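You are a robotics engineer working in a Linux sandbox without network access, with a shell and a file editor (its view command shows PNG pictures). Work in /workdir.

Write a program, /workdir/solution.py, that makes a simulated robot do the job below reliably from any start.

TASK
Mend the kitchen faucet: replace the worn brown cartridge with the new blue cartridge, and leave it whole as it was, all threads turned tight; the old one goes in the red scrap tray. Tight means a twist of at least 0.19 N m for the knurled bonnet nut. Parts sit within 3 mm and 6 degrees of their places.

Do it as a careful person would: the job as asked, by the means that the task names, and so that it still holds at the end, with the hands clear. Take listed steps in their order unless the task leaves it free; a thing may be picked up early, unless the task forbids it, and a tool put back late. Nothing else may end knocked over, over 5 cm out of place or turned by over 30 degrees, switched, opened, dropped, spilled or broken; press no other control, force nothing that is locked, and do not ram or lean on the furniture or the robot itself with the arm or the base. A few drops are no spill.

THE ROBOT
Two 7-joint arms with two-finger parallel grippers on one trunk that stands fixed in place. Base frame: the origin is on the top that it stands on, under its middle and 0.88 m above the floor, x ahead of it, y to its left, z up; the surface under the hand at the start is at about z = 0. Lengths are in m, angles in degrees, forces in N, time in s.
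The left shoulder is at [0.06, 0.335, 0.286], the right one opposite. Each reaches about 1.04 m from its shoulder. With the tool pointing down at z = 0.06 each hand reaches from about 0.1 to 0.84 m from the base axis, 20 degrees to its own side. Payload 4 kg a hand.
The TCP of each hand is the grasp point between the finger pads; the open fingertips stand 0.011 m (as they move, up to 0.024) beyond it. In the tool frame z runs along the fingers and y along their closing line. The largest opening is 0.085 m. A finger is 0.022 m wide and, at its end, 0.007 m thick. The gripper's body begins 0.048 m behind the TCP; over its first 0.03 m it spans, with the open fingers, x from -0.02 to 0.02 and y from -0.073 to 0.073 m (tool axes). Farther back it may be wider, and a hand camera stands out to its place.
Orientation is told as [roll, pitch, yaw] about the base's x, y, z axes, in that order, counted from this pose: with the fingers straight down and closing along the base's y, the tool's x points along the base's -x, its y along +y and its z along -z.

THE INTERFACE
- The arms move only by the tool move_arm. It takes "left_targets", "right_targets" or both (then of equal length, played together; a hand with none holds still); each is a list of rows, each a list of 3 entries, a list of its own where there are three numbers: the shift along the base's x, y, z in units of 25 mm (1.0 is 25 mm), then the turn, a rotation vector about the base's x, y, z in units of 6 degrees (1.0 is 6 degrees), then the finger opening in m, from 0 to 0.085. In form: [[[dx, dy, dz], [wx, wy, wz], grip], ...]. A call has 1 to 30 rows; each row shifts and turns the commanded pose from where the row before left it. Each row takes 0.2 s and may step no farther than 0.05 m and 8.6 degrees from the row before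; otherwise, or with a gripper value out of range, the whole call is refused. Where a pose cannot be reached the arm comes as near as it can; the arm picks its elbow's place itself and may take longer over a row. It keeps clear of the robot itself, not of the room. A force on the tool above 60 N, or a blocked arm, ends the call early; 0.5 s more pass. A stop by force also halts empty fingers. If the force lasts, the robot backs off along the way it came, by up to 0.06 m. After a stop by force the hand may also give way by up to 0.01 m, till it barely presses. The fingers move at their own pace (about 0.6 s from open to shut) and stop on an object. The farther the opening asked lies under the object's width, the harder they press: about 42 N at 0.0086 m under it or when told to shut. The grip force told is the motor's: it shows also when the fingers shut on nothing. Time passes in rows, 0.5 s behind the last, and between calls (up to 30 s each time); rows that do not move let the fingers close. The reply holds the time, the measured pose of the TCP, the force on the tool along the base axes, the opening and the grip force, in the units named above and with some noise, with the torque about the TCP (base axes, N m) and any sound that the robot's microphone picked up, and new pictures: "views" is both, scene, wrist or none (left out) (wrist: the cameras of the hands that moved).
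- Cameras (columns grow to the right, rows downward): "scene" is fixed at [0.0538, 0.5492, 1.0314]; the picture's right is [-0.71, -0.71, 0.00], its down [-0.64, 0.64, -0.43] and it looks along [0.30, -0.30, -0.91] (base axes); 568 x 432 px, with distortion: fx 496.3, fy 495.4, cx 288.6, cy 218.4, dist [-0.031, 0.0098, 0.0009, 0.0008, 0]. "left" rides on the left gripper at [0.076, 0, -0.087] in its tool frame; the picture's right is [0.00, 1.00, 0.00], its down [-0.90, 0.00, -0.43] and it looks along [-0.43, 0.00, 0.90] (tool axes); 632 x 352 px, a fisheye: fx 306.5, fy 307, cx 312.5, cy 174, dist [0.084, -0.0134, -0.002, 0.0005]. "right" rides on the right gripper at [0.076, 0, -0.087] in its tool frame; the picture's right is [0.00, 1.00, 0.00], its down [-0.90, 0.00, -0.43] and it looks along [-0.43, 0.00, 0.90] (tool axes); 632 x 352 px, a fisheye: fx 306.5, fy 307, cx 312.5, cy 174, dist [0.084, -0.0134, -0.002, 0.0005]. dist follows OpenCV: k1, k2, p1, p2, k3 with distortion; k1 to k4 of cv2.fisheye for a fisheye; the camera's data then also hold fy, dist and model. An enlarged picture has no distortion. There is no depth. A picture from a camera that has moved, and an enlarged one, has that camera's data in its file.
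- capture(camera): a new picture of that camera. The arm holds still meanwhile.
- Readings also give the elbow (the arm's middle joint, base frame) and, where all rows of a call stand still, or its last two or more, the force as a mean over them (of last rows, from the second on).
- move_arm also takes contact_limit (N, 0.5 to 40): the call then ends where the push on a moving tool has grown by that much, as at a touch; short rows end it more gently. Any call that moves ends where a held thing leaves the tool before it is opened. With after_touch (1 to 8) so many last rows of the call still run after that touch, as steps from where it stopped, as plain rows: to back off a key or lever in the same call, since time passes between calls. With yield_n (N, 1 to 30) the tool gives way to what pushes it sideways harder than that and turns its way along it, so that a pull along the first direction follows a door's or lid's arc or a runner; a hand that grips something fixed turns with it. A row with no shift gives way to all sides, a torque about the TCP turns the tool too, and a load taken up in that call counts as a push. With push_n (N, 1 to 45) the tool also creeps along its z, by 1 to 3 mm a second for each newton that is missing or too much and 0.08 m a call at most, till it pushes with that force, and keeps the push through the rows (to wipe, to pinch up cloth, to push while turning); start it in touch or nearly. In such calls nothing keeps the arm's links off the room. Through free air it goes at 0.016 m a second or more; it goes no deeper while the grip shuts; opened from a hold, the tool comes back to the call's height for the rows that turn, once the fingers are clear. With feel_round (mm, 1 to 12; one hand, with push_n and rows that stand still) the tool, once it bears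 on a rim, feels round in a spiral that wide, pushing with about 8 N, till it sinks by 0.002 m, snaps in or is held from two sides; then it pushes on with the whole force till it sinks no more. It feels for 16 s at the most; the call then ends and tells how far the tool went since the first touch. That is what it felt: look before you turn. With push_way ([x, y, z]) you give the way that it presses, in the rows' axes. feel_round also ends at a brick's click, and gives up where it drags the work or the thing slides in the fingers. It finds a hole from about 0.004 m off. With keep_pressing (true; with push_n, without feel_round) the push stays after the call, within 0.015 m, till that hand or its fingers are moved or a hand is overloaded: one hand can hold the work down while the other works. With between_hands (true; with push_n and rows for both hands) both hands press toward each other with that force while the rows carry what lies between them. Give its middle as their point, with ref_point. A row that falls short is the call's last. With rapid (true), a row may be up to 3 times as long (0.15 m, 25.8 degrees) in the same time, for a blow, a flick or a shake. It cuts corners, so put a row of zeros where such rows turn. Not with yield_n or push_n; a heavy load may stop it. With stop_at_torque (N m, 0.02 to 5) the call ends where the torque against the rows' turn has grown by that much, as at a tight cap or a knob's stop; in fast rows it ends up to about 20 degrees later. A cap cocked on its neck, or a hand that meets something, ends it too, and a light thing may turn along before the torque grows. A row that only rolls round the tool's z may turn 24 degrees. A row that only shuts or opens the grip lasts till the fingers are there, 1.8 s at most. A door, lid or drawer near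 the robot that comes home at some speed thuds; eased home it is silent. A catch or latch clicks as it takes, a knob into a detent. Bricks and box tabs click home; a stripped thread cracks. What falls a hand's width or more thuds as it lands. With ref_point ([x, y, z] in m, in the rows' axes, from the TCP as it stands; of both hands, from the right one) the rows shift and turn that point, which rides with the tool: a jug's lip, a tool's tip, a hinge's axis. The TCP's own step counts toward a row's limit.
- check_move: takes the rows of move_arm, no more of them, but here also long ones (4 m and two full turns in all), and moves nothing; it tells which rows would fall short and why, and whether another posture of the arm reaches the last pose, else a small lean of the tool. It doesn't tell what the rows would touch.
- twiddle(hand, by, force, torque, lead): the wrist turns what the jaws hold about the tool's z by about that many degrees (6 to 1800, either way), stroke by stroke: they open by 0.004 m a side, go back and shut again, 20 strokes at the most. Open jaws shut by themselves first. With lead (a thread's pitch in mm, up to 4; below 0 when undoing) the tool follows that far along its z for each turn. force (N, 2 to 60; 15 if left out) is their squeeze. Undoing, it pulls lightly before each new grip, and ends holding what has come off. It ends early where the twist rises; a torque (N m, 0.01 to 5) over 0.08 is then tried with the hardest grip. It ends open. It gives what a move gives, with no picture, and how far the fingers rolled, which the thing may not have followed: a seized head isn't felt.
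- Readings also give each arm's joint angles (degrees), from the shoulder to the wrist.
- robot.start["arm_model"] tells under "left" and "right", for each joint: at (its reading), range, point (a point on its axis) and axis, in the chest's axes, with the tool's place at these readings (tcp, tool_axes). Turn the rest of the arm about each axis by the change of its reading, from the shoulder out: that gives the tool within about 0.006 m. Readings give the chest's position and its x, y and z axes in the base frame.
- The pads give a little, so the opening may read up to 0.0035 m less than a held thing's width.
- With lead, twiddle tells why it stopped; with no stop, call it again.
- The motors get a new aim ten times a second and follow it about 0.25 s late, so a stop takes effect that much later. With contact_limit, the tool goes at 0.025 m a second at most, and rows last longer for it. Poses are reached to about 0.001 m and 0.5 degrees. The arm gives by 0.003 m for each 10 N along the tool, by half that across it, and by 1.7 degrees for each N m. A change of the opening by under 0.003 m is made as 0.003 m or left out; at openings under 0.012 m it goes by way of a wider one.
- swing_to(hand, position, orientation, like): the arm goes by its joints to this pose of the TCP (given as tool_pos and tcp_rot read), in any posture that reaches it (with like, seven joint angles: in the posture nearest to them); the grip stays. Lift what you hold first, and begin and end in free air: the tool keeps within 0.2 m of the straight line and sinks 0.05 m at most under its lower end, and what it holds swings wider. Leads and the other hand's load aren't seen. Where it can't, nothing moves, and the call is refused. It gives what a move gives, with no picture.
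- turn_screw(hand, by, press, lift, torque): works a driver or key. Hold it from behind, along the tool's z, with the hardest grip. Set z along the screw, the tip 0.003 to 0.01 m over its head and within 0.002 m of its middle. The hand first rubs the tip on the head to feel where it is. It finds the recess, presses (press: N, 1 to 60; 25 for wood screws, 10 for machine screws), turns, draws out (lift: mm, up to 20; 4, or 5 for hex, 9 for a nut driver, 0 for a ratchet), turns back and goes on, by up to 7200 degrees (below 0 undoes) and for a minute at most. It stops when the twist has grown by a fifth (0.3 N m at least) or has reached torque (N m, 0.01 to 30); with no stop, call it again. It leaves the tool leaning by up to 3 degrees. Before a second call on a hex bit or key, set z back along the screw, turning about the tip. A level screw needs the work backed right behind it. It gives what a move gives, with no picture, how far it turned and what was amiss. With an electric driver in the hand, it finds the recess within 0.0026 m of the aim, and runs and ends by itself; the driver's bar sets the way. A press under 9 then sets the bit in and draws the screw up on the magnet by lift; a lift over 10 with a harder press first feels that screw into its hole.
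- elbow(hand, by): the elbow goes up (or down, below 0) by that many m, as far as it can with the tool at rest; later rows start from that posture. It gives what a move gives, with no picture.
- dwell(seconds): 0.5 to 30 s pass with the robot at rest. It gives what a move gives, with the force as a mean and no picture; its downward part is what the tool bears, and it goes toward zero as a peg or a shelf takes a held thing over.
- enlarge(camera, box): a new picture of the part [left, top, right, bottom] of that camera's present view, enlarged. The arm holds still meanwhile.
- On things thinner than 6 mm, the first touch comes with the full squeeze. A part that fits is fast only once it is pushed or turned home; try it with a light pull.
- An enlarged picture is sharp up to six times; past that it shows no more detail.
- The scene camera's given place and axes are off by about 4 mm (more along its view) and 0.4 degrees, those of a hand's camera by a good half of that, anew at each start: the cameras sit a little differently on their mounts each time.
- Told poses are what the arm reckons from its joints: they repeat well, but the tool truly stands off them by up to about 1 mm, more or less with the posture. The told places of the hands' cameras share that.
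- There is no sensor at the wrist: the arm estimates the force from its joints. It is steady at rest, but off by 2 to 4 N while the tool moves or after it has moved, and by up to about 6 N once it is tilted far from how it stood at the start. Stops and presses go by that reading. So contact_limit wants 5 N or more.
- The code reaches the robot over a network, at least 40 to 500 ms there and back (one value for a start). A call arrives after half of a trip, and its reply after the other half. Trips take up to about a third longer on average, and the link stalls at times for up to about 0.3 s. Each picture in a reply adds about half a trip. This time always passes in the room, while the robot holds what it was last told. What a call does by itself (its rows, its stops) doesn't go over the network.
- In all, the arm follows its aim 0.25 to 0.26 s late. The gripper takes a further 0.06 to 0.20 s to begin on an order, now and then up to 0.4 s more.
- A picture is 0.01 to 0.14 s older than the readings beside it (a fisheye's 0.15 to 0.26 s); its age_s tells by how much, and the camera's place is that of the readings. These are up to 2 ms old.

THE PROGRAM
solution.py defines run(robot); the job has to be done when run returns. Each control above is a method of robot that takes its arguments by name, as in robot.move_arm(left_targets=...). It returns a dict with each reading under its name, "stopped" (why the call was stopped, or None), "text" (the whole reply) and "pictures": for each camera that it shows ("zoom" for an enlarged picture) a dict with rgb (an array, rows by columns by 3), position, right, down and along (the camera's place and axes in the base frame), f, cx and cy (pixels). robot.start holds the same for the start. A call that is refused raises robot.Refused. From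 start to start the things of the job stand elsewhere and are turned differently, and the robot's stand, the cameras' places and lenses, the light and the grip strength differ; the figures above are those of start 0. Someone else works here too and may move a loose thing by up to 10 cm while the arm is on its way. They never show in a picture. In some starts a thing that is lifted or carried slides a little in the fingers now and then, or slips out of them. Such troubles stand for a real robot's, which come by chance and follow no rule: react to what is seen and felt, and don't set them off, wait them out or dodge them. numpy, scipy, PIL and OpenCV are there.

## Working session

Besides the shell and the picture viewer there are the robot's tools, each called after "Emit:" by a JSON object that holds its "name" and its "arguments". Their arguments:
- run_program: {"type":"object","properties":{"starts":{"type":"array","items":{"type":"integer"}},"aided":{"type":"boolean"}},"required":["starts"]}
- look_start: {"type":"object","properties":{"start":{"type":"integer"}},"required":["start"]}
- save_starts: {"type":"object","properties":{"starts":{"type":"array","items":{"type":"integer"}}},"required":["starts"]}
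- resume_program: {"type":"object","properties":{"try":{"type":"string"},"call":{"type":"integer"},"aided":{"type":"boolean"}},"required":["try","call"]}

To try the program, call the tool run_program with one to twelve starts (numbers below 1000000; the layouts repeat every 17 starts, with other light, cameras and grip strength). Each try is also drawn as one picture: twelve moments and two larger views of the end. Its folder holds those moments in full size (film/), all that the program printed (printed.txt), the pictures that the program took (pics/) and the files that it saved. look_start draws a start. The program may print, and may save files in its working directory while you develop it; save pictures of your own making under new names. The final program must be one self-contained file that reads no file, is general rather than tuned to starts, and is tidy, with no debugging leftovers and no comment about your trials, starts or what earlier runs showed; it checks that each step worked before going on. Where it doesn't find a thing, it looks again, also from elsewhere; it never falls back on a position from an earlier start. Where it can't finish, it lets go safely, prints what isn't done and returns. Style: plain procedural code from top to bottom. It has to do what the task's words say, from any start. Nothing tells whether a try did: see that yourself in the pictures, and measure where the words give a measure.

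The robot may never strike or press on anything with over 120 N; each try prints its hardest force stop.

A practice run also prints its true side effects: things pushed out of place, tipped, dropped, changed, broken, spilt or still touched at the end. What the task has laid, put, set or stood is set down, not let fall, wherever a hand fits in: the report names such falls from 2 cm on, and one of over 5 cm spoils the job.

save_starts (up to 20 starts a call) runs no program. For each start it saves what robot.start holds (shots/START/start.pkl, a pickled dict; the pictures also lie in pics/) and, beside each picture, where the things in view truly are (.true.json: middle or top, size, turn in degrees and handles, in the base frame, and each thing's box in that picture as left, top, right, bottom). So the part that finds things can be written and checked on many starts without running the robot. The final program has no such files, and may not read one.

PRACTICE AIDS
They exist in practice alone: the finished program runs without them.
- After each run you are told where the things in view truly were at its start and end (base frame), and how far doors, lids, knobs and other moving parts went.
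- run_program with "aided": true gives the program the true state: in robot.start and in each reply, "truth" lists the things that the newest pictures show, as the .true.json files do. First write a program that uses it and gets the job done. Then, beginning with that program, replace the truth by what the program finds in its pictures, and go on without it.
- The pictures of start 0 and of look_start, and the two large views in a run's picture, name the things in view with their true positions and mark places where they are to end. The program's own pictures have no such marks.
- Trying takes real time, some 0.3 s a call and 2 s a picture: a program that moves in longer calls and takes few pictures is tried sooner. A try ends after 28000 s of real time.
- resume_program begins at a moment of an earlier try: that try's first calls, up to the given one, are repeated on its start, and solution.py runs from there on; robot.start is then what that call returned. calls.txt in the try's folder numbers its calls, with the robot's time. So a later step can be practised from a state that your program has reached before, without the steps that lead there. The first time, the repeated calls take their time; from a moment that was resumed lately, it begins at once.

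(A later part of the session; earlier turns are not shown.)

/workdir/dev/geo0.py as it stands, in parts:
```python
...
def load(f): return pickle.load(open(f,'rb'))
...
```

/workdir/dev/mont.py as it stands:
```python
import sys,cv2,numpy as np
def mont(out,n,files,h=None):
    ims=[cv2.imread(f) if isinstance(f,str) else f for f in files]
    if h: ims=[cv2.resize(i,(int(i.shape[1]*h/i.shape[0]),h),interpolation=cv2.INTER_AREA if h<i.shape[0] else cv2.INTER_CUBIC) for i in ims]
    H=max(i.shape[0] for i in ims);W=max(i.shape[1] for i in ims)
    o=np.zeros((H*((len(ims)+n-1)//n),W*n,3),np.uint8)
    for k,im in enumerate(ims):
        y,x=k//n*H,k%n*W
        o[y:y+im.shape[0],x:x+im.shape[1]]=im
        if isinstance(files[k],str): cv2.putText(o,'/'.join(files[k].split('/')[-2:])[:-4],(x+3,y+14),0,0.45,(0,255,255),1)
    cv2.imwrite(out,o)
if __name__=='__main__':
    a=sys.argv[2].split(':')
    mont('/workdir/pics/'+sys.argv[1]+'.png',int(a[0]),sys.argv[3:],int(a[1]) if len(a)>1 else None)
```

```bash
cd /workdir && cat dev/src/6_move.py dev/src/7_job.py dev/trail.py
```

```text
# ---------------------------------------------------------------- taking and setting down

BACK_OFF = pose(UP * 55)


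def grasps(name, T):
    """Ways to grip a part at T. `inside` is the part's pose in the hand; a `straight` grasp is one to fit it by."""
    part = PARTS[name]
    first_spin = heading(T[2]) if tilt(T) > 20 and name != 'lever' else 0
    lines = [(width, pose(UP * height, first_spin + spin), 4 * i)
             for i, (width, height) in enumerate(part.bands) for spin in range(0, 360, 15)]
    lines += [(width, frame @ pose(yaw=flip), 10) for width, frame in part.flats for flip in (0, 180)]
    for width, line, cost in lines:
        if abs((T @ line)[2, 1]) < 0.3:
            for lean in range(-180, 180, 15):
                grip = line @ pose(pitch=lean) @ pose(UP * (reach(width) - 8))
                hand = T @ grip
                if tilt(hand) < 62 and reachable(hand):
                    awkward = abs(wrap(split(hand)[0] - heading(S.bench[:, 0])))
                    yield SimpleNamespace(name=name, width=width, inside=inverse(grip), straight=cost == lean == 0,
                                          cost=cost + tilt(hand) ** 2 / 100 + awkward / 30 + 30 * abs(hand[2, 1]))


def jaws_for(grasp, T):
    """The opening with which the hand can come to a part at T for this grasp, or None."""
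    hand, itself, bodies = T @ inverse(grasp.inside), [(PARTS[grasp.name].shape, T)], room(grasp.name)
    if clearance(hand, grasp.width, itself) < -0.6:
        return None
    for width in (grasp.width + 18, grasp.width + 8):
        way = [hand @ pose(UP * back) for back in (0, 12, 30)]
        if (all(clearance(at, width, bodies) > 0.8 and clearance(at, width, itself) > 2 for at in way)
                and free_for_travel(hand @ BACK_OFF, width, bodies)):
            return width
    return None


def landings(grasp):
    """How a held part may be let go on a flat floor: (cost, its orientation, the gap under it, is it final)."""
    name, arm = grasp.name, grasp.inside[2, :3]
    toward_arm = unit(swing(UP, arm))
    slants = (0, 8) if PARTS[name].shape is CARTRIDGE else (0, 12, 24)
    ups = [(turned(toward_arm * slant)[:3, 2], 1.5 * slant, True) for slant in slants if slant <= tilt(grasp.inside)]
    sides = PARTS[name].rests[:2] if name == 'lever' else [arm * [1, 1, 0]]
    ups += [(unit(side), 20 if name == 'old' else 150, name == 'old') for side in sides if norm(side) > 0.1]
    for up, cost, final in ups:
        lean = angle_between(up, arm)
        if lean < 68:
            T = turned(swing(up, UP))
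            hand = apply(T @ inverse(grasp.inside), gripper(round(grasp.width + 8)).skin)
            gap = max(lowest(name, T) + 1 - hand[:, 2].min(), 0)
            if gap < 12:
                yield cost + lean ** 2 / 100 + 4 * gap, T, gap, final


def targets(grasp, orientation, gap):
    """Free poses to set a held part down in, the handiest first."""
    name, bodies = grasp.name, room(grasp.name)
    if name == 'old':
        frame, wish, spots = S.tray, (0, 0), lattice((-20, 0, 20), (-10, 0, 10)).reshape(-1, 3)
    else:
        frame, wish, spots = S.bench, PARTS[name].aside, SPOTS
    spots = apply(frame, spots[np.argsort(norm(spots[:, :2] - wish))])
    facing = heading(S.bench[:, 0]) - split(orientation @ inverse(grasp.inside))[0]
    for spot in spots[distance(other_parts(name), spots + UP * 25) > 35]:
        for yaw in sorted(range(-165, 181, 15), key=abs):
            T = pose(yaw=facing + yaw) @ orientation
            T = shifted(T, [*(spot - centre(name, T))[:2], floor_under(spot) + gap - lowest(name, T)])
            hand, points = T @ inverse(grasp.inside), apply(T, PARTS[name].skin)
            if (reachable(hand) and distance(other_parts(name), points).min() > 22
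                    and distance(bodies, points).min() > -0.5
                    and clearance(hand, grasp.width + 8, bodies) > 0.5
                    and free_for_travel(shifted(hand, UP * 25), grasp.width, bodies, grasp)
                    and free_for_travel(hand @ BACK_OFF, grasp.width + 8, bodies)):
                yield T
                break


def fitting_pose(grasp, height):
    """The hand's pose that holds a part on the faucet's axis, a height above its seat."""
    T = shifted(seat(grasp.name), UP * height)
    if not PARTS[grasp.name].keyed:
        T = T @ pose(yaw=-split(inverse(grasp.inside))[0])
    return T @ inverse(grasp.inside)


def plan(name, T, to_fit, may_tumble=True):
    """A grasp for a part at T with its opening, and how to set it down (None: on the faucet); or None."""
    options = []
    for grasp in grasps(name, T):
        if to_fit and grasp.straight and reachable(fitting_pose(grasp, 0)):
            options.append((grasp.cost - 100 + abs(posture(fitting_pose(grasp, 0))[2]) / 20, grasp, None))
        options += [(grasp.cost + cost, grasp, landing) for cost, *landing in landings(grasp)
                    if may_tumble or landing[2]]
    jaws, tries = {}, 0
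    for _, grasp, landing in sorted(options, key=lambda option: option[0]):
        if id(grasp) not in jaws:
            jaws[id(grasp)] = jaws_for(grasp, T)
        if jaws[id(grasp)] is None:
            continue
        if landing is None:
            return grasp, jaws[id(grasp)], None
        target = next(targets(grasp, *landing[:2]), None)
        if target is not None and (landing[2] or plan(name, shifted(target, -UP * landing[1]), False, False)):
            return grasp, jaws[id(grasp)], landing
        tries += 1
        if tries > 12:
            break
    return None


def come_to(grasp, width):
    """Bring the open fingers round a part, seeing to the last that it is still there."""
    name = grasp.name
    fingers(width)
    travel(S.where[name] @ inverse(grasp.inside) @ BACK_OFF)
    hand = confirm(name, S.where[name]) @ inverse(grasp.inside)
    go(hand @ pose(UP * 45))
    if go(hand, 5, contact_limit=10) and off_by(hand) > 2.5:
        S.where[name] = None
        go(hand @ BACK_OFF)
        raise Mishap('the fingers met something')
    try:
        confirm(name, S.where[name])
    except Mishap:
        go(hand @ BACK_OFF)
        raise


def take(grasp):
    """Shut the fingers on the part between them, and lift it a little."""
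    name = grasp.name
    T, S.where[name] = S.where[name], None
    S.laid.discard(name)
    fingers(0)
    if abs(opening() - grasp.width) > 5:
        fingers(grasp.width + 18)
        go(hand_pose() @ BACK_OFF)
        raise Mishap(f'the fingers did not get the {PARTS[name].title}')
    inside = inverse(hand_pose()) @ T
    inside[1, 3] = grasp.inside[1, 3]
    if name == 'nut' and above_seat(name, T) < ENGAGED[name]:
        unscrew()
    S.held = SimpleNamespace(name=name, width=grasp.width, inside=inside)
    go(shifted(hand_pose(), UP * 20), 4)
    check_hold()


def let_go():
    """Open the fingers, draw back, and return the pose in which the part was left."""
    T, width, hand = held_pose(), S.held.width, hand_pose()
    name, S.held = S.held.name, None
    roomy = clearance(hand, width + 16, room(name)) > 0.5
    fingers(width + (16 if roomy else 8))
    go(hand @ BACK_OFF, 12)
    S.hints[name] = centre(name, T)
    return T


def set_down(orientation, gap):
    """Set the held part down on the mat, or the worn cartridge in the tray."""
    name = S.held.name
    for _ in range(3):
        target = next(targets(S.held, orientation, gap), None)
        if target is None:
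            raise Mishap(f'there is no room for the {PARTS[name].title}')
        travel(shifted(target, UP * 25) @ inverse(S.held.inside))
        if name != 'old' or find_tray([look()]) < 25:
            break
    check_hold()
    hand = target @ inverse(S.held.inside)
    go(shifted(hand, UP * 15))
    go(shifted(hand, -UP * (0 if gap else 5)), 4, contact_limit=6)
    let_go()
    S.laid.add(name)
    if tilt(target) < 3:
        confirm(name, shifted(target, -UP * gap))


# ---------------------------------------------------------------- the faucet

STROKE = 190
TWIST = 0.4
ENGAGED = {'new': 3, 'ring': 3, 'nut': 8, 'dome': 3, 'lever': 14}


def above_seat(name, T):
    """How far above its seat a part is; infinite unless it stands on the faucet the right way."""
    off = inverse(seat(name)) @ T
    askew = PARTS[name].keyed and abs(heading(off[:, 0])) > 6
    return np.inf if askew or norm(off[:2, 3]) > 3 or tilt(off) > 5 else off[2, 3]


def roll_to(roll, height):
    """Turn the open hand round the faucet's axis to a roll of the wrist, at a height."""
    goal = pose((*S.bench[:2, 3], height), heading(S.bench[:3, 3] - SHOULDERS[S.hand]) + roll)
    play(steps_through(straight_line(hand_pose(), posture(hand_pose())[2], goal)[0], 25), still=0)
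    settle(goal, 0.7)


def screw(by, **options):
    """Turn the hand about the vertical, following the nut's thread."""
    count = int(abs(by) / 8) + 1
    return play([np.array([0, 0, PITCH / 360, 0, 0, 1]) * by / count] * count, **options)


def unscrew():
    """Undo the nut stroke by stroke, till it follows a light pull; it is then left in the grip."""
    height = hand_pose()[2, 3]
    for stroke in range(14):
        gripping = hand_pose()
        if not go(shifted(gripping, UP * 7), 2, contact_limit=9):
            return
        go(gripping)
        fingers(62)
        roll_to(-STROKE / 2, height + min(stroke * STROKE * PITCH / 360, 4))
        fingers(0)
        screw(STROKE, still=0)
    raise Stuck('the bonnet nut does not come off')


def twist():
    """The torque about the vertical, read at rest."""
    play([], still=4)
    return read('moment')[2]


def bears_twist():
    """Turn the nut on in small steps; tells whether it stands against the twist that counts as tight."""
    fingers(62)
    idle = twist()
    fingers(0)
    for _ in range(15):
        screw(-4, still=0)
        if twist() - idle > TWIST:
            loaded = twist()
            fingers(62)
            return loaded - twist() > 0.75 * TWIST
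    return False


def tighten():
    """Run the nut down its thread and turn it tight."""
    height = PARTS['nut'].seat + PARTS['nut'].bands[0][1] + reach(50) - 6
    fingers(62)
    travel(S.bench @ pose(UP * (height + 55)))
    go(S.bench @ pose(UP * height), 5, contact_limit=10)
    for _ in range(14):
        roll_to(STROKE / 2, height)
        fingers(44)
        tight = screw(-STROKE, still=0, stop_at_torque=0.25) and bears_twist()
        fingers(62)
        if tight:
            break
    roll_to(0, height)
    go(hand_pose() @ BACK_OFF)
    if not tight:
        raise Mishap('the bonnet nut does not get tight')


def press_lever():
    """Press the lever home on its stem with the shut fingers."""
    touching = S.bench @ pose(UP * (S.where['lever'][2, 3] + 28 + reach(0)))
    travel(shifted(touching, UP * 30))
    fingers(0)
    go(shifted(touching, -UP * 10), 4, contact_limit=8)
    play([], still=12, push_n=45)
    go(shifted(touching, UP * 30))
    fingers(70)


def held_gap():
    return held_pose()[2, 3] - PARTS[S.held.name].seat


def insert():
    """Lower the held part onto the faucet, feeling for its place if it catches, and let it go."""
    name = S.held.name
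    clear = (101 if name == 'new' else 155) + MARGIN + 3 - PARTS[name].seat
    travel(fitting_pose(S.held, clear))
    for yaw in (0, 3, -3, 6, -6) if PARTS[name].keyed else (0, 0, 0):
        check_hold()
        turn = S.bench @ pose(yaw=yaw) @ inverse(S.bench)
        above = turn @ fitting_pose(S.held, clear - MARGIN)
        go(above)
        settle(above, 0.3)
        go(turn @ fitting_pose(S.held, -5), 5, contact_limit=8)
        if held_gap() > ENGAGED[name] + 1.5:
            play([], push_n=10, feel_round=3)
        if held_gap() < ENGAGED[name] + 1.5:
            if name != 'nut':
                play([], still=10, push_n=20)
            gap = held_gap()
            let_go()
            confirm(name, shifted(seat(name), UP * max(gap, 0)), ON_AXIS)
            return
        go(shifted(hand_pose(), UP * (clear - held_gap())), 8)
    raise Mishap(f'the {PARTS[name].title} does not go in')


# ---------------------------------------------------------------- the job

def shift_part(name, to_fit):
    """Take a part, and fit it, turn it over or set it down."""
    chosen = plan(name, S.where[name], to_fit)
    if chosen is None:
        raise Stuck(f'the {PARTS[name].title} lies where the hand cannot take it')
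    grasp, width, landing = chosen
    come_to(grasp, width)
    take(grasp)
    if landing is None:
        insert()
    else:
        set_down(*landing[:2])


def put_away():
    """Set down what is still in the hand after a mishap."""
    for _, orientation, gap, _ in sorted(landings(S.held), key=lambda landing: landing[0]):
        if next(targets(S.held, orientation, gap), None) is not None:
            return set_down(orientation, gap)
    raise Stuck(f'there is no room for the {PARTS[S.held.name].title}')


def take_off(name):
    """A step in getting a part off the faucet; tells whether it is where it belongs."""
    T = locate(name)
    if name == 'old':
        done = name in S.laid and in_tray(centre(name, T)) and lowest(name, T) < TRAY_FLOOR + 4
    else:
        done = tilt(T) < 5 and T[2, 3] < 21 and norm(apply(S.bench, SPOTS) - T[:3, 3]).min() < 30
    if not done:
        shift_part(name, False)
    return done


def put_on(name):
    """A step in getting a part onto the faucet; tells whether it is home."""
    gap = above_seat(name, locate(name))
    if gap > ENGAGED[name]:
        shift_part(name, True)
        return False
    if name == 'nut':
        tighten()
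    elif name == 'lever':
        press_lever()
    else:
        return True
    if above_seat(name, confirm(name, seat(name), ON_AXIS)) < 2:
        return True
    shift_part(name, False)
    return False


def persist(step, name):
    """Repeat a step on a part, through any mishaps, till it is done."""
    for _ in range(16):
        try:
            if S.held:
                put_away()
            if step(name):
                return
        except Mishap as mishap:
            print(f'Trying anew: {mishap}.')
    raise Stuck(f'the {PARTS[name].title} could not be brought to its place')


def withdraw():
    """Lower what is held till it stands, let it go, and take the hand clear."""
    if S.held:
        go(shifted(hand_pose(), -UP * (lowest(S.held.name, held_pose()) + 5)), 5, contact_limit=6)
        let_go()
    if S.hand:
        fingers(min(opening() + 12, 85))
        go(shifted(hand_pose(), UP * max(270 - hand_pose()[2, 3], 0)))


def run(robot):
    S.__dict__.update(robot=robot, reading=robot.start, hand=None, held=None, mount=np.eye(4),
                      where=dict.fromkeys(PARTS), hints={}, laid=set())
    steps = [(take_off, name) for name in ('lever', 'dome', 'nut', 'ring', 'old')]
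    steps += [(put_on, name) for name in ('new', 'ring', 'nut', 'dome', 'lever')]
    try:
        find_bench()
        find_faucet()
        S.first_views = survey()
        find_tray(S.first_views[:1])
        S.hints['new'] = next(likely_places('new', S.first_views), None)
        locate('new')
        S.first_parts = other_parts()
        while steps:
            persist(*steps[0])
            steps.pop(0)
        print('The faucet is mended.')
    except (Stuck, Mishap, robot.Refused) as trouble:
        left = [f"{step.__name__.replace('_', ' ')} the {PARTS[name].title}" for step, name in steps]
        print(f"Stopped: {trouble}. Not done: {', '.join(left)}.")
    try:
        withdraw()
    except (Mishap, robot.Refused) as trouble:
        print(f'The hand is not clear: {trouble}.')


# ======== dev trailer
import sys, pickle, time, traceback
np.set_printoptions(precision=1, suppress=True, linewidth=200)
_NAMES=dict(lever='lever handle',dome='dome cover',nut='knurled bonnet nut',ring='pressure ring',old='worn brown cartridge',new='new blue cartridge')
_HGT=dict(lever=35,dome=49,nut=42,ring=8,old=76,new=76)
_D=SimpleNamespace(log=None,depth=0,n=0,truth={},calls=0,pics=0)
def _log(*a):
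    print('%4d %6.1f'%(_D.calls,S.reading['clock']),' '*_D.depth,*a,file=_D.log,flush=True)
def _p(T):
    if T is None: return 'None'
    if getattr(S,'bench',None) is not None: T=inverse(S.bench)@T
    y,l=split(T); return '%s y%.1f t%.1f'%(T[:3,3],y,tilt(T))
def _f(x):
    if isinstance(x,np.ndarray) and x.shape==(4,4): return _p(x)
    if isinstance(x,np.ndarray) and x.shape==(3,) and getattr(S,'bench',None) is not None: return str(apply(inverse(S.bench),x))
    if isinstance(x,(float,np.floating)): return '%.2f'%x
    if isinstance(x,SimpleNamespace): return '<%s w%s %s>'%(getattr(x,'name','view'),getattr(x,'width',''),inverse(x.inside)[:3,3] if hasattr(x,'inside') else '')
    if isinstance(x,(list,tuple)): return '('+', '.join(_f(y) for y in x[:4])+')' if len(x)<5 and not (len(x) and hasattr(x[0],'picture')) else '[%d]'%len(x)
    return getattr(x,'__name__',str(x))
def _state():
    return {k:v for k,v in S.__dict__.items() if k in('bench','tray','where','mount','hand','held','camera','hints','laid','grip')}|dict(reading={k:v for k,v in S.reading.items() if k!='pictures'})
def _dump(tag,**kw):
    _D.n+=1; pk=lambda vs:[dict(picture=v.picture,eye=v.eye,hidden=v.hidden) for v in vs]
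    kw={k:(pk(v) if k.endswith('views') else v) for k,v in kw.items()}
    pickle.dump(dict(state=_state(),truth=dict(_D.truth),**kw),open('d%03d_%s.pkl'%(_D.n,tag),'wb')); _log('dump',_D.n,tag)
def _wrap(name,before=True,after=None):
    f=globals()[name]
    def g(*a,**k):
        if before: _log(name,*[_f(x) for x in a])
        _D.depth+=1; t=time.process_time()
        try: r=f(*a,**k)
        except (Mishap,Stuck) as e:
            if not getattr(e,'seen',0): e.seen=1; _log('!!',type(e).__name__,e,'| hand',_p(hand_pose()),'w%.1f'%opening(),S.reading['stopped'])
            raise
        finally: _D.depth-=1
        if after: after(r,time.process_time()-t,*a,**k)
        return r
    g.__name__=name; globals()[name]=g
def _true(name,T):
    t=_D.truth.get(_NAMES[name])
    if not t: return ''
    if t.get('tilt',0)>5: return 'TRUE %s tilt %s'%(apply(inverse(S.bench),np.array(t['centre'])*1000),t['tilt'])
    U=pose(np.array(t['centre'])*1000,t['yaw']+90)@pose((dict(lever=33.5,old=1.7,new=1.7).get(name,0),0,-_HGT[name]/2))
    return 'err %s y%.1f'%(S.bench[:3,:3].T@(T-U)[:3,3],wrap(heading(T[:,0])-heading(U[:,0])) if PARTS[name].keyed else 0)
def _a_fit(r,t,name,guesses,views,spread,*a):
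    _log('fit',name,'%.2f'%r[1],_p(r[0]),_true(name,r[0]),'n%d v%d'%(len(guesses),len(views)))
    if len(views)==1 and len(guesses)==1 and r[1]<0.62: _dump('low_'+name,name=name,guess=guesses[0],found=r[0],views=views)
def _a_ident(r,t,name,point,views):
    _log('identified',name,'%.2f'%r[1],_p(r[0]),'%.0fs'%t); _dump('ident_'+name,name=name,point=point,found=r[0],mark=r[1],views=views)
def _a_go(r,t,T,*a,**k):
    if k: _log('go->',r,_p(hand_pose()),'aim',_p(T),'F',read('contact_force'),'held',_p(held_pose()) if S.held else '')
def _a_play(r,t,steps,still=2,**k):
    if 'push_n' in k or 'stop_at_torque' in k or 'out of reach' in S.reading['text']:
        _log('play',k,r,_p(hand_pose()),'F',read('contact_force'),'M',read('moment'),[l[:200] for l in S.reading['text'].split('\n') if not l.startswith(('left_','right_','clock','chest','left joints','right joints'))])
def _a_travel(r,t,goal,*a): _log('at',_p(hand_pose()),'j',np.array(read('joint angles')).round(),'roll %.0f'%posture(goal)[2],'%.1fs'%t)
def _a_plan(r,t,name,T,to_fit,may=True):
    if may:
        _log('plan','%.1fs'%t,None if r is None else ('hand',_p(T@inverse(r[0].inside)),'w',r[0].width,r[1],None if r[2] is None else ('tilt %.0f'%tilt(r[2][0]),'gap %.1f'%r[2][1],r[2][2])))
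        if r is None: _dump('noplan',name=name,T=T,to_fit=to_fit)
def _a_survey(r,t): _dump('survey',views=r,first_parts=getattr(S,'first_parts',None))
for _n in ('find_bench','persist','come_to','take','let_go','set_down','insert','unscrew','tighten','press_lever','inspect','withdraw','put_away'): _wrap(_n)
_wrap('find_faucet',True,lambda r,t:_log('bench',S.bench[:2,3],'%.2f'%heading(S.bench[:,0]),'mount',S.mount[:3,3],np.round(Rotation.from_matrix(S.mount[:3,:3]).as_rotvec(degrees=True),2).tolist(),_true('lever',seat('lever'))))
_wrap('best_fit',False,_a_fit); _wrap('identify',False,_a_ident); _wrap('go',False,_a_go); _wrap('play',False,_a_play); _wrap('travel',False,_a_travel); _wrap('plan',False,_a_plan); _wrap('survey',True,_a_survey)
_wrap('twist',False,lambda r,t:_log('twist',r)); _wrap('spot_bench',False,lambda r,t,v:_log('spot_bench %.2f'%r[0],r[1][:2,3],heading(r[1][:,0]))); _wrap('spot_tray',False,lambda r,t,v:_log('spot_tray %.2f'%r[0],_p(r[1])))
_wrap('check_hold',False,lambda r,t:_log('hold',S.held.inside[:3,3],'t%.1f'%tilt(S.held.inside),'w%.1f'%opening())); _wrap('confirm',False)
class _Robot:
    def __init__(s,r): s.r=r; s.start=r.start; s.Refused=r.Refused
    def __getattr__(s,n):
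        def f(**k):
            r=getattr(s.r,n)(**k); _D.calls+=1
            if 'truth' in r and r.get('pictures'): _D.truth={t['name']:t for t in r['truth']}
            if 'heard' in r['text']: _log('SOUND',[l for l in r['text'].split('\n') if 'heard' in l])
            return r
        return f
_run=run
def run(robot):
    _D.log=open('log.txt','w'); t=time.process_time()
    try: _run(_Robot(robot))
    except Exception: traceback.print_exc(file=_D.log); print(traceback.format_exc()[-600:])
    _log('end cpu %.0f'%(time.process_time()-t)); _D.log.close()
```

```bash
cd /workdir && ls runs | tail -12; ls runs/013_start3; head -c 9000 runs/013_start3/log.txt | cut -c1-420
```

```text
008_start8
008_start9
009_start2
010_start2
011_start2
012_start2
013_start0
013_start11
013_start3
013_start5
013_start7
013_start9
calls.txt
d001_survey.pkl
d002_ident_new.pkl
film.png
log.txt
printed.txt
solution.py
   0    0.0  find_bench
   0    0.0   spot_bench 0.81 [ 341.4 -220. ] 7.0
   2    8.2  find_faucet
   3   15.0   at [-30.5  -0.9 310.7] y-0.2 t10.0 j [ 86. -19.  42. 118.  20.  69. -43.] roll -22 0.2s
   4   15.0   spot_bench 0.87 [ 332.7 -218.4] 6.000000000000001
   5   21.2   at [-11.2 -26.  286.5] y-114.7 t0.3 j [  58.   -4.   39.  114.    3.   70. -129.] roll -128 0.1s
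   7   26.5   at [ 27.4  -0.  286.6] y-0.0 t0.3 j [ 64.   4.  47. 108.  -3.  70. -10.] roll -16 0.2s
   9   31.8   at [-12.3  25.8 286.5] y114.8 t0.3 j [ 64.  -2.  35. 112.   1.  69.  92.] roll 92 0.1s
  10   31.8   fit lever 0.51 [  0.1  -0.5 137.9] y-0.1 t0.0 err [ 2.5 -0.2  0.4] y-1.1 n3 v3
  11   35.1   at [  0.   -1.2 290.2] y109.9 t0.3 j [ 60.  -2.  38. 111.   1.  70.  94.] roll 93 0.0s
  13   38.1   at [ -0.6  -0.3 204.9] y110.0 t0.3 j [ 62.   6.  44. 122.  -6.  53. 102.] roll 93 0.0s
  15   43.2   at [ -0.1  -0.4 204.8] y0.1 t0.2 j [ 74.   8.  59. 122.  -9.  54.  -4.] roll -17 0.1s
  17   48.3   at [ -0.5  -0.  205.3] y-110.2 t0.1 j [ 92.  21.  90. 123. -25.  60. -93.] roll -127 0.1s
  19   51.3   at [  0.5  -0.9 289.8] y-110.3 t0.1 j [107.  19. 108. 112. -18.  75. -98.] roll -127 0.0s
  21   56.4   at [  0.3  -0.7 289.7] y0.0 t0.1 j [134.   4. 119. 112.  -4.  70.  -7.] roll -17 0.1s
  22   56.4  bench [ 330.8 -219.3] 6.41 mount [ 1.8 -2.2 -3.2] [-0.36, 0.01, -0.04] err [ 0.5 -0.4 -0.3] y-0.6
  22   56.4  survey
  26   64.5   at [ -29.8 -249.8  309.8] y-0.1 t9.9 j [109.   8. 152. 113. -12.  68.  54.] roll 42 0.1s
  29   70.3   at [-30.2  -0.3 310. ] y0.3 t10.2 j [117.  36. 136. 119. -30.  80.  33.] roll -25 0.1s
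  33   77.4   at [-29.7 249.9 310.6] y-0.3 t10.0 j [122.  41. 102.  96. -38.  84. -12.] roll -62 0.2s
  37   84.6   at [-31.  149.6 310.7] y-90.2 t9.9 j [110.  47. 110.  97. -34.  98. -83.] roll -140 0.1s
  40   93.1   at [ -30.1 -119.9  309.8] y90.1 t10.2 j [135.   6. 157. 112. -11.  79. 121.] roll 112 0.3s
  41   93.1  dump 1 survey
  41   93.1  spot_tray 0.95 [  -8.7 -288.2    0. ] y0.6 t0.0
  42   94.4  inspect new [ 86. -76.  30.]
  44  102.6   at [  60.5 -126.9  219.4] y-115.1 t0.4 j [ 144.  -13.  143.  113.    9.   58. -113.] roll -108 0.2s
  46  108.0   at [ 40.4 -77.1 219.4] y0.2 t30.0 j [152.  11. 158. 142. -30.  21.  38.] roll -7 0.2s
  48  113.4   at [ 63.1 -23.7 219.6] y115.0 t0.3 j [150. -16. 128. 112.  14.  58.  93.] roll 105 0.2s
  49  113.4    fit new 0.70 [ 86.4 -74.   15. ] y8.8 t0.3 err [ 0.4 -0.6  0. ] y89.2 n7 v3
  49  113.4    fit new 0.77 [ 86.3 -74.   15. ] y-80.8 t0.2 err [ 0.4 -0.6  0. ] y-0.4 n4 v3
  49  113.4   identified new 0.77 [ 86.3 -74.   15. ] y-80.8 t0.2 12s
  49  113.4   dump 2 ident_new
  49  113.4  persist take_off lever
  49  113.4   plan 0.4s ('hand', '[  0.    0.  164.4] y-0.0 t0.0', 'w', 38, 56, ('tilt 0', 'gap 0.0', True))
  49  113.4   come_to <lever w38 [ 0.   0.  27.2]> 56
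  51  131.9    at [ -0.9   0.1 218.8] y-0.0 t0.1 j [153.  -5. 132. 121.   4.  56. -17.] roll -17 0.2s
  52  131.9     fit lever 0.84 [  0.    0.1 137.2] y0.0 t0.1 err [ 0.6 -0.3 -0.3] y-0.6 n1 v1
  54  136.6    go-> False [  0.1  -0.3 164.9] y-0.1 t0.2 aim [  0.1   0.  164.5] y0.0 t0.1 F [1.0, -0.7, 1.2] held 
  55  136.6     fit lever 0.80 [ -0.    0.1 137.4] y0.3 t0.3 err [ 0.5 -0.3 -0.1] y-0.3 n1 v1
  55  136.6   take <lever w38 [ 0.   0.  27.2]>
  57  138.7      SOUND ['heard: pop']
  58  141.0     fit lever 0.82 [  0.6  -0.9 157.6] y0.2 t0.4 err [ 1.3 -0.3  0.1] y-0.4 n1 v1
  58  141.0     fit lever 0.82 [  0.6  -0.9 157.6] y0.2 t0.5 err [ 1.3 -0.3  0.1] y-0.4 n3 v1
  58  141.0    hold [  0.1   0.2 -27. ] t0.2 w38.0
  58  141.0   set_down [-304.3  254.8    0. ] y-6.4 t0.0 0
  59  144.9     play {} False [ 30.8 168.  123.7] y-0.4 t0.4 F [-1.0, -0.8, 0.2] M [0.1, -0.26, -0.01] ['right hand out of reach, approached as far as the arm can: row 11 (row 11: joint 1 at its end (1 is at the shoulder); short by 0.023 m and 1.0 degrees)']
  60  145.9      play {} False [ 30.6 167.7 123.9] y-0.3 t0.4 F [-0.9, -0.8, 0.2] M [0.1, -0.26, 0.01] ['right hand out of reach, approached as far as the arm can: row 1 (row 1: joint 1 at its end (1 is at the shoulder); short by 0.023 m and 0.0 degrees)']
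  61  146.8      play {} False [ 30.6 167.7 123.9] y-0.3 t0.4 F [-0.8, -0.8, 0.2] M [0.1, -0.24, -0.01] ['right hand out of reach, approached as far as the arm can: row 1 (row 1: joint 1 at its end (1 is at the shoulder); short by 0.023 m and 0.0 degrees)']
  61  146.8     !! Mishap the hand cannot get to where it should | hand [ 30.6 167.7 123.9] y-0.3 t0.4 w38.0 None
  61  146.8   put_away
  61  146.8    set_down [-304.3  254.8    0. ] y-6.4 t0.0 0
  62  148.1      play {} False [ 30.6 167.7 123.9] y-0.3 t0.4 F [-0.8, -0.9, 0.3] M [0.11, -0.26, 0.01] ['right hand out of reach, approached as far as the arm can: row 3 (row 3: joint 1 at its end (1 is at the shoulder); short by 0.023 m and 0.0 degrees)']
  63  149.0       play {} False [ 30.6 167.7 123.9] y-0.3 t0.4 F [-0.9, -0.8, 0.3] M [0.1, -0.27, 0.01] ['right hand out of reach, approached as far as the arm can: row 1 (row 1: joint 1 at its end (1 is at the shoulder); short by 0.023 m and 0.0 degrees)']
  64  149.9       play {} False [ 30.6 167.7 123.9] y-0.3 t0.4 F [-0.9, -0.8, 0.3] M [0.12, -0.25, 0.01] ['right hand out of reach, approached as far as the arm can: row 1 (row 1: joint 1 at its end (1 is at the shoulder); short by 0.023 m and 0.0 degrees)']
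  64  149.9      !! Mishap the hand cannot get to where it should | hand [ 30.6 167.7 123.9] y-0.3 t0.4 w38.0 None
  64  149.9   put_away
  64  149.9    set_down [-304.3  254.8    0. ] y-6.4 t0.0 0
  65  151.4      play {} False [ 30.6 167.7 123.9] y-0.3 t0.4 F [-0.9, -0.8, 0.3] M [0.12, -0.25, 0.0] ['right hand out of reach, approached as far as the arm can: row 3 (row 3: joint 1 at its end (1 is at the shoulder); short by 0.023 m and 0.0 degrees)']
  66  152.2       play {} False [ 30.6 167.7 123.9] y-0.3 t0.4 F [-0.8, -0.9, 0.2] M [0.11, -0.25, 0.0] ['right hand out of reach, approached as far as the arm can: row 1 (row 1: joint 1 at its end (1 is at the shoulder); short by 0.023 m and 0.0 degrees)']
  67  153.2       play {} False [ 30.6 167.7 123.9] y-0.3 t0.4 F [-0.8, -0.9, 0.3] M [0.1, -0.25, 0.0] ['right hand out of reach, approached as far as the arm can: row 1 (row 1: joint 1 at its end (1 is at the shoulder); short by 0.023 m and 0.0 degrees)']
  67  153.2      !! Mishap the hand cannot get to where it should | hand [ 30.6 167.7 123.9] y-0.3 t0.4 w38.0 None
  67  153.2   put_away
  67  153.2    set_down [-304.3  254.8    0. ] y-6.4 t0.0 0
  68  154.5      play {} False [ 30.6 167.7 123.9] y-0.3 t0.4 F [-0.9, -0.9, 0.2] M [0.11, -0.25, 0.0] ['right hand out of reach, approached as far as the arm can: row 3 (row 3: joint 1 at its end (1 is at the shoulder); short by 0.023 m and 0.0 degrees)']
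  69  155.4       play {} False [ 30.6 167.7 123.9] y-0.3 t0.4 F [-0.9, -0.9, 0.3] M [0.14, -0.26, 0.01] ['right hand out of reach, approached as far as the arm can: row 1 (row 1: joint 1 at its end (1 is at the shoulder); short by 0.023 m and 0.0 degrees)']
  70  156.3       play {} False [ 30.6 167.7 123.9] y-0.3 t0.4 F [-0.9, -0.9, 0.3] M [0.12, -0.25, 0.01] ['right hand out of reach, approached as far as the arm can: row 1 (row 1: joint 1 at its end (1 is at the shoulder); short by 0.023 m and 0.0 degrees)']
  70  156.3      !! Mishap the hand cannot get to where it should | hand [ 30.6 167.7 123.9] y-0.3 t0.4 w38.0 None
  70  156.3   put_away
  70  156.3    set_down [-304.3  254.8    0. ] y-6.4 t0.0 0
  71  157.7      play {} False [ 30.6 167.7 123.9] y-0.3 t0.4 F [-0.9, -0.8, 0.3] M [0.12, -0.26, 0.01] ['right hand out of reach, approached as far as the arm can: row 3 (row 3: joint 1 at its end (1 is at the shoulder); short by 0.023 m and 0.0 degrees)']
  72  158.6       play {} False [ 30.6 167.7 123.9] y-0.3 t0.4 F [-0.9, -0.8, 0.3] M [0.11, -0.26, 0.01] ['right hand out of reach, approached as far as the arm can: row 1 (row 1: joint 1 at its end (1 is at the shoulder); short by 0.023 m and 0.0 degrees)']
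  73  159.4       play {} False [ 30.6 167.7 123.9] y-0.3 t0.4 F [-0.9, -0.9, 0.3] M [0.11, -0.25, 0.0] ['right hand out of reach, approached as far as the arm can: row 1 (row 1: joint 1 at its end (1 is at the shoulder); short by 0.023 m and 0.0 degrees)']
  73  159.4      !! Mishap the hand cannot get to where it should | hand [ 30.6 167.7 123.9] y-0.3 t0.4 w38.0 None
  73  159.4   put_away
  73  159.4    set_down [-304.3  254.8    0. ] y-6.4 t0.0 0
  74  160.9      play {} False [ 30.6 167.7 123.9] y-0.3 t0.4 F [-0.9, -0.8, 0.3] M [0.11, -0.27, 0.01] ['right hand out of reach, approached as far as the arm can: row 3 (row 3: joint 1 at its end (1 is at the shoulder); short by 0.023 m and 0.0 degrees)']
  75  161.8       play {} False [ 30.6 167.7 123.9] y-0.3 t0.4 F [-0.9, -0.9, 0.3] M [0.12, -0.25, 0.01] ['right hand out of reach, approached as far as the arm can: row 1 (row 1: joint 1 at its end (1 is at the shoulder); short by 0.02
```

```bash
cd /workdir && cat dev/off.py; cat dev/sum.py; ls dev; sed -n 55,64p runs/013_start3/calls.txt | cut -c1-600
```

```text
import sys,glob,pickle,time,os
import numpy as np, cv2
sys.path.insert(0,'/workdir/dev')
from mont import mont
for f in sorted(glob.glob('/workdir/dev/src/*.py')): exec(compile(open(f).read(),f,'exec'))
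np.set_printoptions(precision=2,suppress=True,linewidth=170)
NAMES=dict(lever='lever handle',dome='dome cover',nut='knurled bonnet nut',ring='pressure ring',old='worn brown cartridge',new='new blue cartridge')
HGT=dict(lever=35,dome=49,nut=42,ring=8,old=76,new=76)
def load(f): return pickle.load(open(f,'rb'))
def tpose(k,truth):
    t=[t for t in truth if t['name']==NAMES[k]]
    if not t: return None
    t=t[0]; T=pose(np.array(t['centre'])*1000,t['yaw']+90)
    return T@pose((dict(lever=33.5,old=1.7,new=1.7).get(k,0),0,-HGT[k]/2))
def draw(view,items,others=(),im=None):
    im=view.picture["rgb"][:,:,::-1].copy() if im is None else im
    for k,T,*c in items:
        for u in outline(k,T,view,others=others)[1]: cv2.circle(im,tuple(np.round(u*16).astype(int)),16 if view.picture["rgb"].shape[0]>500 else 4,c[0] if c else (255,0,255),-1,cv2.LINE_AA,4)
    return im
def crop(view,im,P,half,size=440):
    u=project(view,P); h=half*scale(view,P)
    M=np.array([[size/2/h,0,size/2-u[0]*size/2/h],[0,size/2/h,size/2-u[1]*size/2/h]])
    return cv2.warpAffine(im,M,(size,size),flags=cv2.INTER_CUBIC)
import sys,re,glob
import numpy as np
for d in sorted(sum([glob.glob('/workdir/runs/'+a+'*') for a in sys.argv[1:]],[])):
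    L=open(d+'/log.txt').read().split('\n'); print('==',d.split('/')[-1],L[-2].strip())
    marks={}; errs={}
    for l in L:
        m=re.search(r'fit (\w+) ([\d.]+) .*n1 v1',l)
        if m: marks.setdefault(m[1],[]).append(float(m[2]))
        m=re.search(r'fit (\w+) ([\d.]+) .*err \[(.*?)\].*n1 v1',l)
        if m and float(m[2])>.55: errs.setdefault(m[1],[]).append([float(x) for x in m[3].split()])
        if re.search(r'!!|SOUND|feel_round|identified|  bench \[|out of reach|Traceback|Error',l) and 'snap' not in l: print(' ',re.sub(r' +',' ',l)[:170])
    print('  marks',' '.join('%s %.2f/%.2f'%(k,min(v),np.median(v)) for k,v in marks.items()),'| tw',[l.split()[-1] for l in L if ' twist ' in l and 'play' not in l][-3:],'snap' if any('snap' in l for l in L) else 'NOSNAP')
    if errs: print('  errs',' '.join('%s %.1f,%.1f,%.1f'%(k,*np.median(v,0)) for k,v in errs.items()))
aided.py
base.py
e1.py
e2.py
e3.py
e4.py
e5.py
e6.py
e7.py
geo0.py
mk.sh
mont.py
off.py
p.sh
src
sum.py
t1.py
t10.py
t2.py
t3.py
t4.py
t5.py
t6.py
t7.py
t8.py
t9.py
trail.py
55 136.8 s enlarge
56 138.7 s move_arm
57 141.0 s move_arm
58 141.2 s enlarge
59 144.9 s move_arm
60 145.9 s move_arm
61 146.8 s move_arm
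62 148.1 s move_arm
63 149.0 s move_arm
64 149.9 s move_arm
```

```bash
cd /workdir && python3 -c "
import pickle,glob
s=pickle.load(open('shots/3/start.pkl','rb'))
import pprint
for h in ('left','right'):
    print(h); 
    m=s['arm_model'][h]
    for k,v in (m.items() if isinstance(m,dict) else enumerate(m)):
        if isinstance(v,list) and isinstance(v[0],dict):
            for j in v: print('  ',j)
        else: print(' ',k,v)
for i in range(17):
    s=pickle.load(open('shots/%d/start.pkl'%i,'rb'))
    print(i,s['left_joint angles'],s['right_joint angles'],s['left_tool_pos'],s['right_tool_pos'])
"; for s in 0 11 5 7 9; do echo == $s; grep -E "  bench \[" runs/013_start$s/log.txt; grep " at \[" runs/013_start$s/log.txt | sed -E 's/.* j \[/[/' | awk 'NR%6==0' | head -14; done
```

```text
left
  at [54.8, 26.21, 6.01, 70.38, -2.65, 83.56, 130.94]
  range [[-175.0, 175.0], [-126.0, 126.0], [-175.0, 175.0], [2.0, 145.0], [-175.0, 175.0], [-117.0, 117.0], [-175.0, 175.0]]
  point [[0.06, 0.33, -0.1283], [0.0644, 0.3331, 0.0], [0.1232, 0.2609, 0.1888], [0.1719, 0.1808, 0.3772], [0.3026, 0.0201, 0.3535], [0.3714, -0.0596, 0.3416], [0.3713, -0.0596, 0.1741]]
  axis [[0.0, 0.0, -1.0], [0.8171, 0.5765, 0.0], [0.2546, -0.3609, 0.8972], [0.7585, 0.65, 0.0462], [0.6505, -0.7511, -0.1125], [0.7559, 0.6547, 0.0003], [0.0001, 0.0004, -1.0]]
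  slides [False, False, False, False, False, False, False]
  tcp [0.3713, -0.0596, 0.0321]
  tool_axes [[-1.0, 0.0009, -0.0001], [0.0009, 1.0, 0.0004], [0.0001, 0.0004, -1.0]]
right
  at [27.11, 14.71, 63.18, 80.12, -13.11, 92.92, -145.44]
  range [[-175.0, 175.0], [-126.0, 126.0], [-175.0, 175.0], [2.0, 145.0], [-175.0, 175.0], [-117.0, 117.0], [-175.0, 175.0]]
  point [[0.06, -0.33, -0.1283], [0.0624, -0.3348, 0.0], [0.1129, -0.3161, 0.2035], [0.1641, -0.2867, 0.4056], [0.339, -0.3998, 0.4152], [0.4262, -0.4597, 0.4208], [0.4266, -0.4598, 0.2534]]
  axis [[0.0, 0.0, 1.0], [-0.4557, 0.8902, 0.0], [-0.2261, -0.1157, -0.9672], [0.5628, 0.7949, -0.2267], [-0.8221, 0.5669, -0.0531], [0.5677, 0.8232, -0.0002], [-0.0017, 0.0015, 1.0]]
  slides [False, False, False, False, False, False, False]
  tcp [0.4268, -0.46, 0.1113]
  tool_axes [[-1.0, 0.0006, -0.0017], [0.0006, 1.0, -0.0014], [0.0017, -0.0015, -1.0]]
0 [-4.1, 6.3, 27.9, 81.2, -3.0, 93.2, -148.2] [46.7, 20.9, -0.4, 65.9, 0.0, 93.2, 133.0] [0.3797, 0.4989, 0.4114] [0.3758, 0.01, 0.3872]
1 [2.0, 4.0, 24.5, 94.8, -1.7, 81.5, -157.3] [52.1, 27.4, 0.6, 72.5, -0.3, 80.1, 128.5] [0.3816, 0.4485, 0.3494] [0.3704, 0.0662, 0.2963]
2 [4.6, 16.3, 39.1, 83.7, -10.2, 83.7, -145.5] [47.3, 21.8, -0.1, 74.8, 0.1, 83.6, 132.6] [0.4429, 0.4988, 0.3432] [0.3755, 0.0147, 0.3311]
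3 [54.8, 26.2, 6.0, 70.4, -2.6, 83.6, 130.9] [27.1, 14.7, 63.2, 80.1, -13.1, 92.9, -145.4] [0.3713, -0.0597, 0.318] [0.4268, -0.46, 0.3972]
4 [53.5, 20.8, 10.3, 75.2, -3.7, 84.3, 136.4] [0.4, 6.6, 37.5, 79.5, -4.1, 95.1, -143.4] [0.3756, -0.0078, 0.3376] [0.3689, -0.5173, 0.4219]
5 [-17.8, -3.3, 2.7, 87.9, 0.2, 95.4, -159.5] [50.3, 23.7, 1.5, 68.7, -0.6, 87.5, 131.1] [0.3311, 0.431, 0.4261] [0.3745, 0.038, 0.3485]
6 [-9.4, 5.5, 23.7, 82.1, -2.3, 92.9, -147.1] [47.6, 20.4, 1.5, 73.3, -0.5, 86.0, 133.9] [0.3692, 0.5071, 0.4102] [0.3761, 0.0064, 0.3498]
7 [1.3, 8.3, 30.5, 86.2, -4.2, 86.7, -150.9] [49.1, 23.1, 0.9, 75.0, -0.4, 81.9, 131.9] [0.4014, 0.4813, 0.3737] [0.3742, 0.0279, 0.3191]
8 [45.7, 37.4, -1.6, 50.8, 1.1, 91.7, 133.1] [-72.4, -6.1, -39.8, 90.3, -3.9, 94.4, -147.5] [0.4526, -0.0828, 0.3203] [0.307, -0.4481, 0.418]
9 [22.8, 21.3, 64.7, 77.3, -19.2, 93.0, -140.8] [51.0, 25.7, 0.1, 69.1, -0.1, 85.1, 129.1] [0.4569, 0.471, 0.3807] [0.3719, 0.0556, 0.3287]
10 [15.3, 19.3, 55.2, 80.7, -15.9, 88.0, -141.0] [50.8, 24.3, 1.8, 63.0, -0.8, 92.7, 130.6] [0.4501, 0.492, 0.3591] [0.3735, 0.0431, 0.3738]
11 [50.0, 24.9, -0.5, 66.4, 0.2, 88.7, 129.6] [28.7, 16.0, 64.1, 88.4, -14.4, 84.6, -144.1] [0.3729, -0.0488, 0.3512] [0.4284, -0.458, 0.3485]
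12 [3.9, 5.9, 30.8, 85.3, -3.1, 89.6, -153.2] [50.7, 24.8, 1.9, 76.6, -0.8, 78.6, 131.3] [0.3911, 0.4682, 0.3918] [0.3739, 0.0394, 0.2957]
13 [39.5, 29.3, 0.2, 55.2, -0.1, 95.4, 140.6] [27.4, 14.7, 63.2, 81.3, -13.1, 91.8, -145.3] [0.4601, -0.0008, 0.3733] [0.4264, -0.4597, 0.391]
14 [-3.9, 6.6, 27.7, 80.8, -3.1, 93.3, -148.8] [46.2, 21.3, -0.1, 82.0, 0.0, 76.7, 133.7] [0.3826, 0.4969, 0.4117] [0.3763, 0.0026, 0.2966]
15 [-19.7, 15.8, 26.6, 80.1, -7.1, 85.6, -134.0] [49.3, 22.8, 2.3, 79.5, -0.9, 77.6, 133.0] [0.3915, 0.5961, 0.3561] [0.3758, 0.0198, 0.2969]
16 [42.2, 32.7, 1.6, 45.0, -0.9, 102.3, 138.9] [-31.0, 16.4, 12.7, 81.7, -3.6, 82.3, -136.3] [0.4593, -0.0256, 0.3974] [0.3903, -0.6066, 0.3369]
== 0
  22   56.1  bench [318.5 413.1] -0.87 mount [0.2 0.5 3.9] [-0.02, -0.06, -0.03] err [ 0.  -0.3 -0.3] y0.1
[ 35.   3.  57. 126.  -3.  53. -86.] roll 92 0.0s
[ 25. -21.  34. 120.  10.  68.   6.] roll -27 0.2s
[ 23. -16.  15. 136.   4.  59. -69.] roll 64 0.1s
[-22.  31.  27. 119. -24.  35.  65.] roll -41 0.3s
[ 28.  28.   5. 115.   9.  50.  32.] roll -28 0.2s
[  3.   3.  23. 126.  -2.  52.  22.] roll -18 0.2s
[ -1.   1.  18. 123.  -0.  57.  19.] roll -18 0.1s
== 11
  22   56.7  bench [ 380.8 -189.3] 9.11 mount [-1.6 -1.7 -1.3] [-0.38, -0.15, -0.05] err [-0.2  0.5 -0.3] y0.1
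[ 35.  13.  14. 112.  -4.  55. 101.] roll 95 0.0s
[ 54.  -5.  24. 112.   6.  64. -22.] roll -21 0.2s
[ 23.  15.  26. 107.  -8.  60. 130.] roll 121 0.2s
[ 60.  36.  23. 106. -20.  41. -16.] roll -35 0.3s
[ 42.  15.  24. 115.  -8.  51.   9.] roll -1 0.2s
[ 60.  39.  18.  90. -14.  53. -28.] roll -40 0.1s
[ 62.  48.  13.  80. -13.  53. -36.] roll -46 0.2s
== 5
  22   49.6  bench [216.1 536.4] 14.36 mount [ 1.3 -0.6 -0.7] [-0.53, 0.17, 0.05] err [-0.3  0.4 -0.3] y0.4
[  6.  -0.  61. 128.   0.  52. -70.] roll 72 0.0s
[ -4. -24.  40. 120.  12.  70.  26.] roll -56 0.1s
[ 76.  83. 150. 137. -38.  90.   5.] roll 132 0.1s
[-42.  36.  39. 116. -34.  40.  89.] roll -55 0.4s
[ 11.  21.  15. 130.   9.  40.  41.] roll -32 0.1s
[-24.   2.  30. 128.  -1.  50.  40.] roll -37 0.2s
[-59.  28.  14. 112. -10.  41.  65.] roll -55 0.0s
[-50.   1.   4. 126.   0.  52.  39.] roll -38 0.2s
[-48.   4.   6. 130.  -0.  46.  40.] roll -38 0.1s
[-36.   4.  19. 130.  -2.  47.  42.] roll -38 0.1s
[-64.  31.   8. 115.  -7.  34.  62.] roll -55 0.4s
[-61.  28.  12. 112.  -8.  41.  64.] roll -54 0.0s
== 7
  22   53.0  bench [262.7 382.5] 2.21 mount [ 0.8 -0.1 -1.5] [-0.02, 0.0, 0.0] err [ 0.2 -0.7 -0.3] y0.2
[  35.  -10.   44.  134.    8.   53. -108.] roll 99 0.0s
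[ 53. -39.  29. 126.  23.  81. -32.] roll -19 0.1s
[  64.  -16.   19.  136.    6.   59. -112.] roll 103 0.1s
[ 96. -33. 131. 131.  46.  35.  -2.] roll -42 0.4s
[ 53.  28.  30. 121.  -7.  48.  39.] roll -20 0.2s
[ 20.  -8.  32. 134.   5.  53.   6.] roll -12 0.2s
[ 14.  -9.  25. 131.   4.  57.   6.] roll -11 0.0s
== 9
  23   56.9  bench [440.6 331.9] -13.05 mount [ 0.5 -0.1  1.7] [-0.13, 0.06, 0.02] err [ 0.1 -0.5 -0.3] y-0.1
[ 50.  29.  72. 109. -30.  64. -64.] roll 98 0.1s
[ 31.  -1.  35. 108.  -3.  63.  18.] roll -17 0.1s
[  50.   16.   36.  108.  -11.   60. -110.] roll 124 0.2s
[ -9.  21.  41.  85. -23.  75.  66.] roll -51 0.1s
[ -9.   8. -48. 128. -26.  24.  57.] roll -71 0.3s
```

```bash
cd /workdir && cat dev/t7.py; cat dev/t9.py; sed -n 20,32p runs/013_start5/log.txt | cut -c1-400
```

```text
exec(open('/workdir/dev/off.py').read())
import json
for i in range(17):
    s=load(f'/workdir/shots/{i}/start.pkl'); th={}
    for f in glob.glob(f'/workdir/shots/{i}/pics/*.true.json'):
        for t in json.load(open(f))['things']: th[t['name']]=t
    T=tpose('dome',th.values()); T[2,3]=0
    t0=time.time(); vs=[make_view(p) for p in s['pictures'].values()]
    q,B=spot_bench(vs); D=inverse(T)@B
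    q1,B1=spot_bench([make_view(s['pictures']['scene'])]); D1=inverse(T)@B1
    S.tray=B@pose((*TRAY_PLACE,0)); qt,Tr=spot_tray(vs); Tr=inverse(T)@Tr
    print(i,'%.2f'%q,D[:2,3],'%.1f'%heading(D[:,0]),'| scene %.2f'%q1,D1[:2,3],'%.1f'%heading(D1[:,0]),'| tray %.2f'%qt,Tr[:2,3],'%.0f'%heading(Tr[:,0]),'%.1fs'%(time.time()-t0))
exec(open('/workdir/dev/off.py').read())
import json
for i in range(17):
    s=load(f'/workdir/shots/{i}/start.pkl'); th={}
    for f in glob.glob(f'/workdir/shots/{i}/pics/*.true.json'):
        for t in json.load(open(f))['things']: th[t['name']]=t
    B=tpose('dome',th.values()); B[2,3]=0
    S.__dict__.update(bench=B,tray=B@pose((*TRAY_PLACE,0)),hand='left' if B[1,3]>0 else 'right',held=None,where={n:None for n in PARTS})
    S.where.update({n:seat(n) for n in PARTS if n!='new'}); S.where['new']=tpose('new',th.values())
    out=[]; t0=time.time()
    for name,fit in [(n,False) for n in ('lever','dome','nut','ring','old')]+[(n,True) for n in ('new','ring','nut','dome','lever')]:
        for k in range(3):
            if S.where[name] is None: out.append(name+' ?'); S.where[name]=seat(name); break
            r=plan(name,S.where[name],fit)
            if r is None: out.append(name+' NONE'); break
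            g,w,l=r; H=inverse(B)@S.where[name]@inverse(g.inside)
            T=seat(name) if l is None else next(targets(g,*l[:2])); S.where[name]=T; P=(inverse(B)@T)[:2,3]
            out.append('%s%s(y%.0f%s)%s'%(name[:2],'' if g.straight else '*',split(H)[0],' t%.0f'%tilt(H) if tilt(H)>1 else '','' if l is None else '%.0f,%.0f'%tuple(P)))
            if l is None or not fit: break
    print(i,' '.join(out),'%.0fs'%(time.time()-t0))
  32   70.9   at [-29.8 249.8 310.3] y0.3 t10.1 j [ 51. -23. 125.  88.  10.  73.  59.] roll -77 0.5s
  35   75.3    play {} False [-31.2 245.2 537.1] y-3.3 t10.6 F [-0.5, -0.4, -0.6] M [-0.07, -0.02, -0.02] ['left hand out of reach, approached as far as the arm can: row 1 (row 1: joint 6 at its end (1 is at the shoulder); short by 0.004 m and 4.0 degrees)']
  37   79.7   at [-30.4 150.2 309.9] y-90.1 t10.0 j [ 54. -21. 118.  92.  12.  85. 138.] roll -155 0.6s
  39   86.4   at [ -30.1 -120.3  310. ] y89.7 t9.9 j [ 44.  60. 154. 122. -26. 103.   7.] roll 98 0.2s
  40   86.4  dump 1 survey
  40   86.4  spot_tray 0.94 [ -11.3 -290.1    0. ] y-0.4 t0.0
  41   87.5  inspect new [  26. -156.   30.]
  42   93.3   at [  52.  -203.8  220.8] y-59.8 t0.2 j [ 80.  22. 109. 126. -24.  63.  87.] roll -49 0.2s
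  44   99.8   at [   2.  -105.4  220.7] y115.0 t0.2 j [ 32.  59. 135. 132. -37.  96. -14.] roll 101 0.3s
  46  103.5   at [   2.7 -195.9  219.8] y59.9 t29.9 j [ 76.  83. 150. 137. -38.  90.   5.] roll 132 0.1s
  47  103.5    fit new 0.63 [  26.1 -150.3   18.5] y17.7 t0.3 err [-0.4 -0.2  3.5] y90.0 n7 v3
  47  103.5    fit new 0.67 [  26.2 -150.3   18.5] y-73.0 t0.3 err [-0.3 -0.2  3.5] y-0.6 n4 v3
  47  103.5   identified new 0.67 [  26.2 -150.3   18.5] y-73.0 t0.3 11s
```

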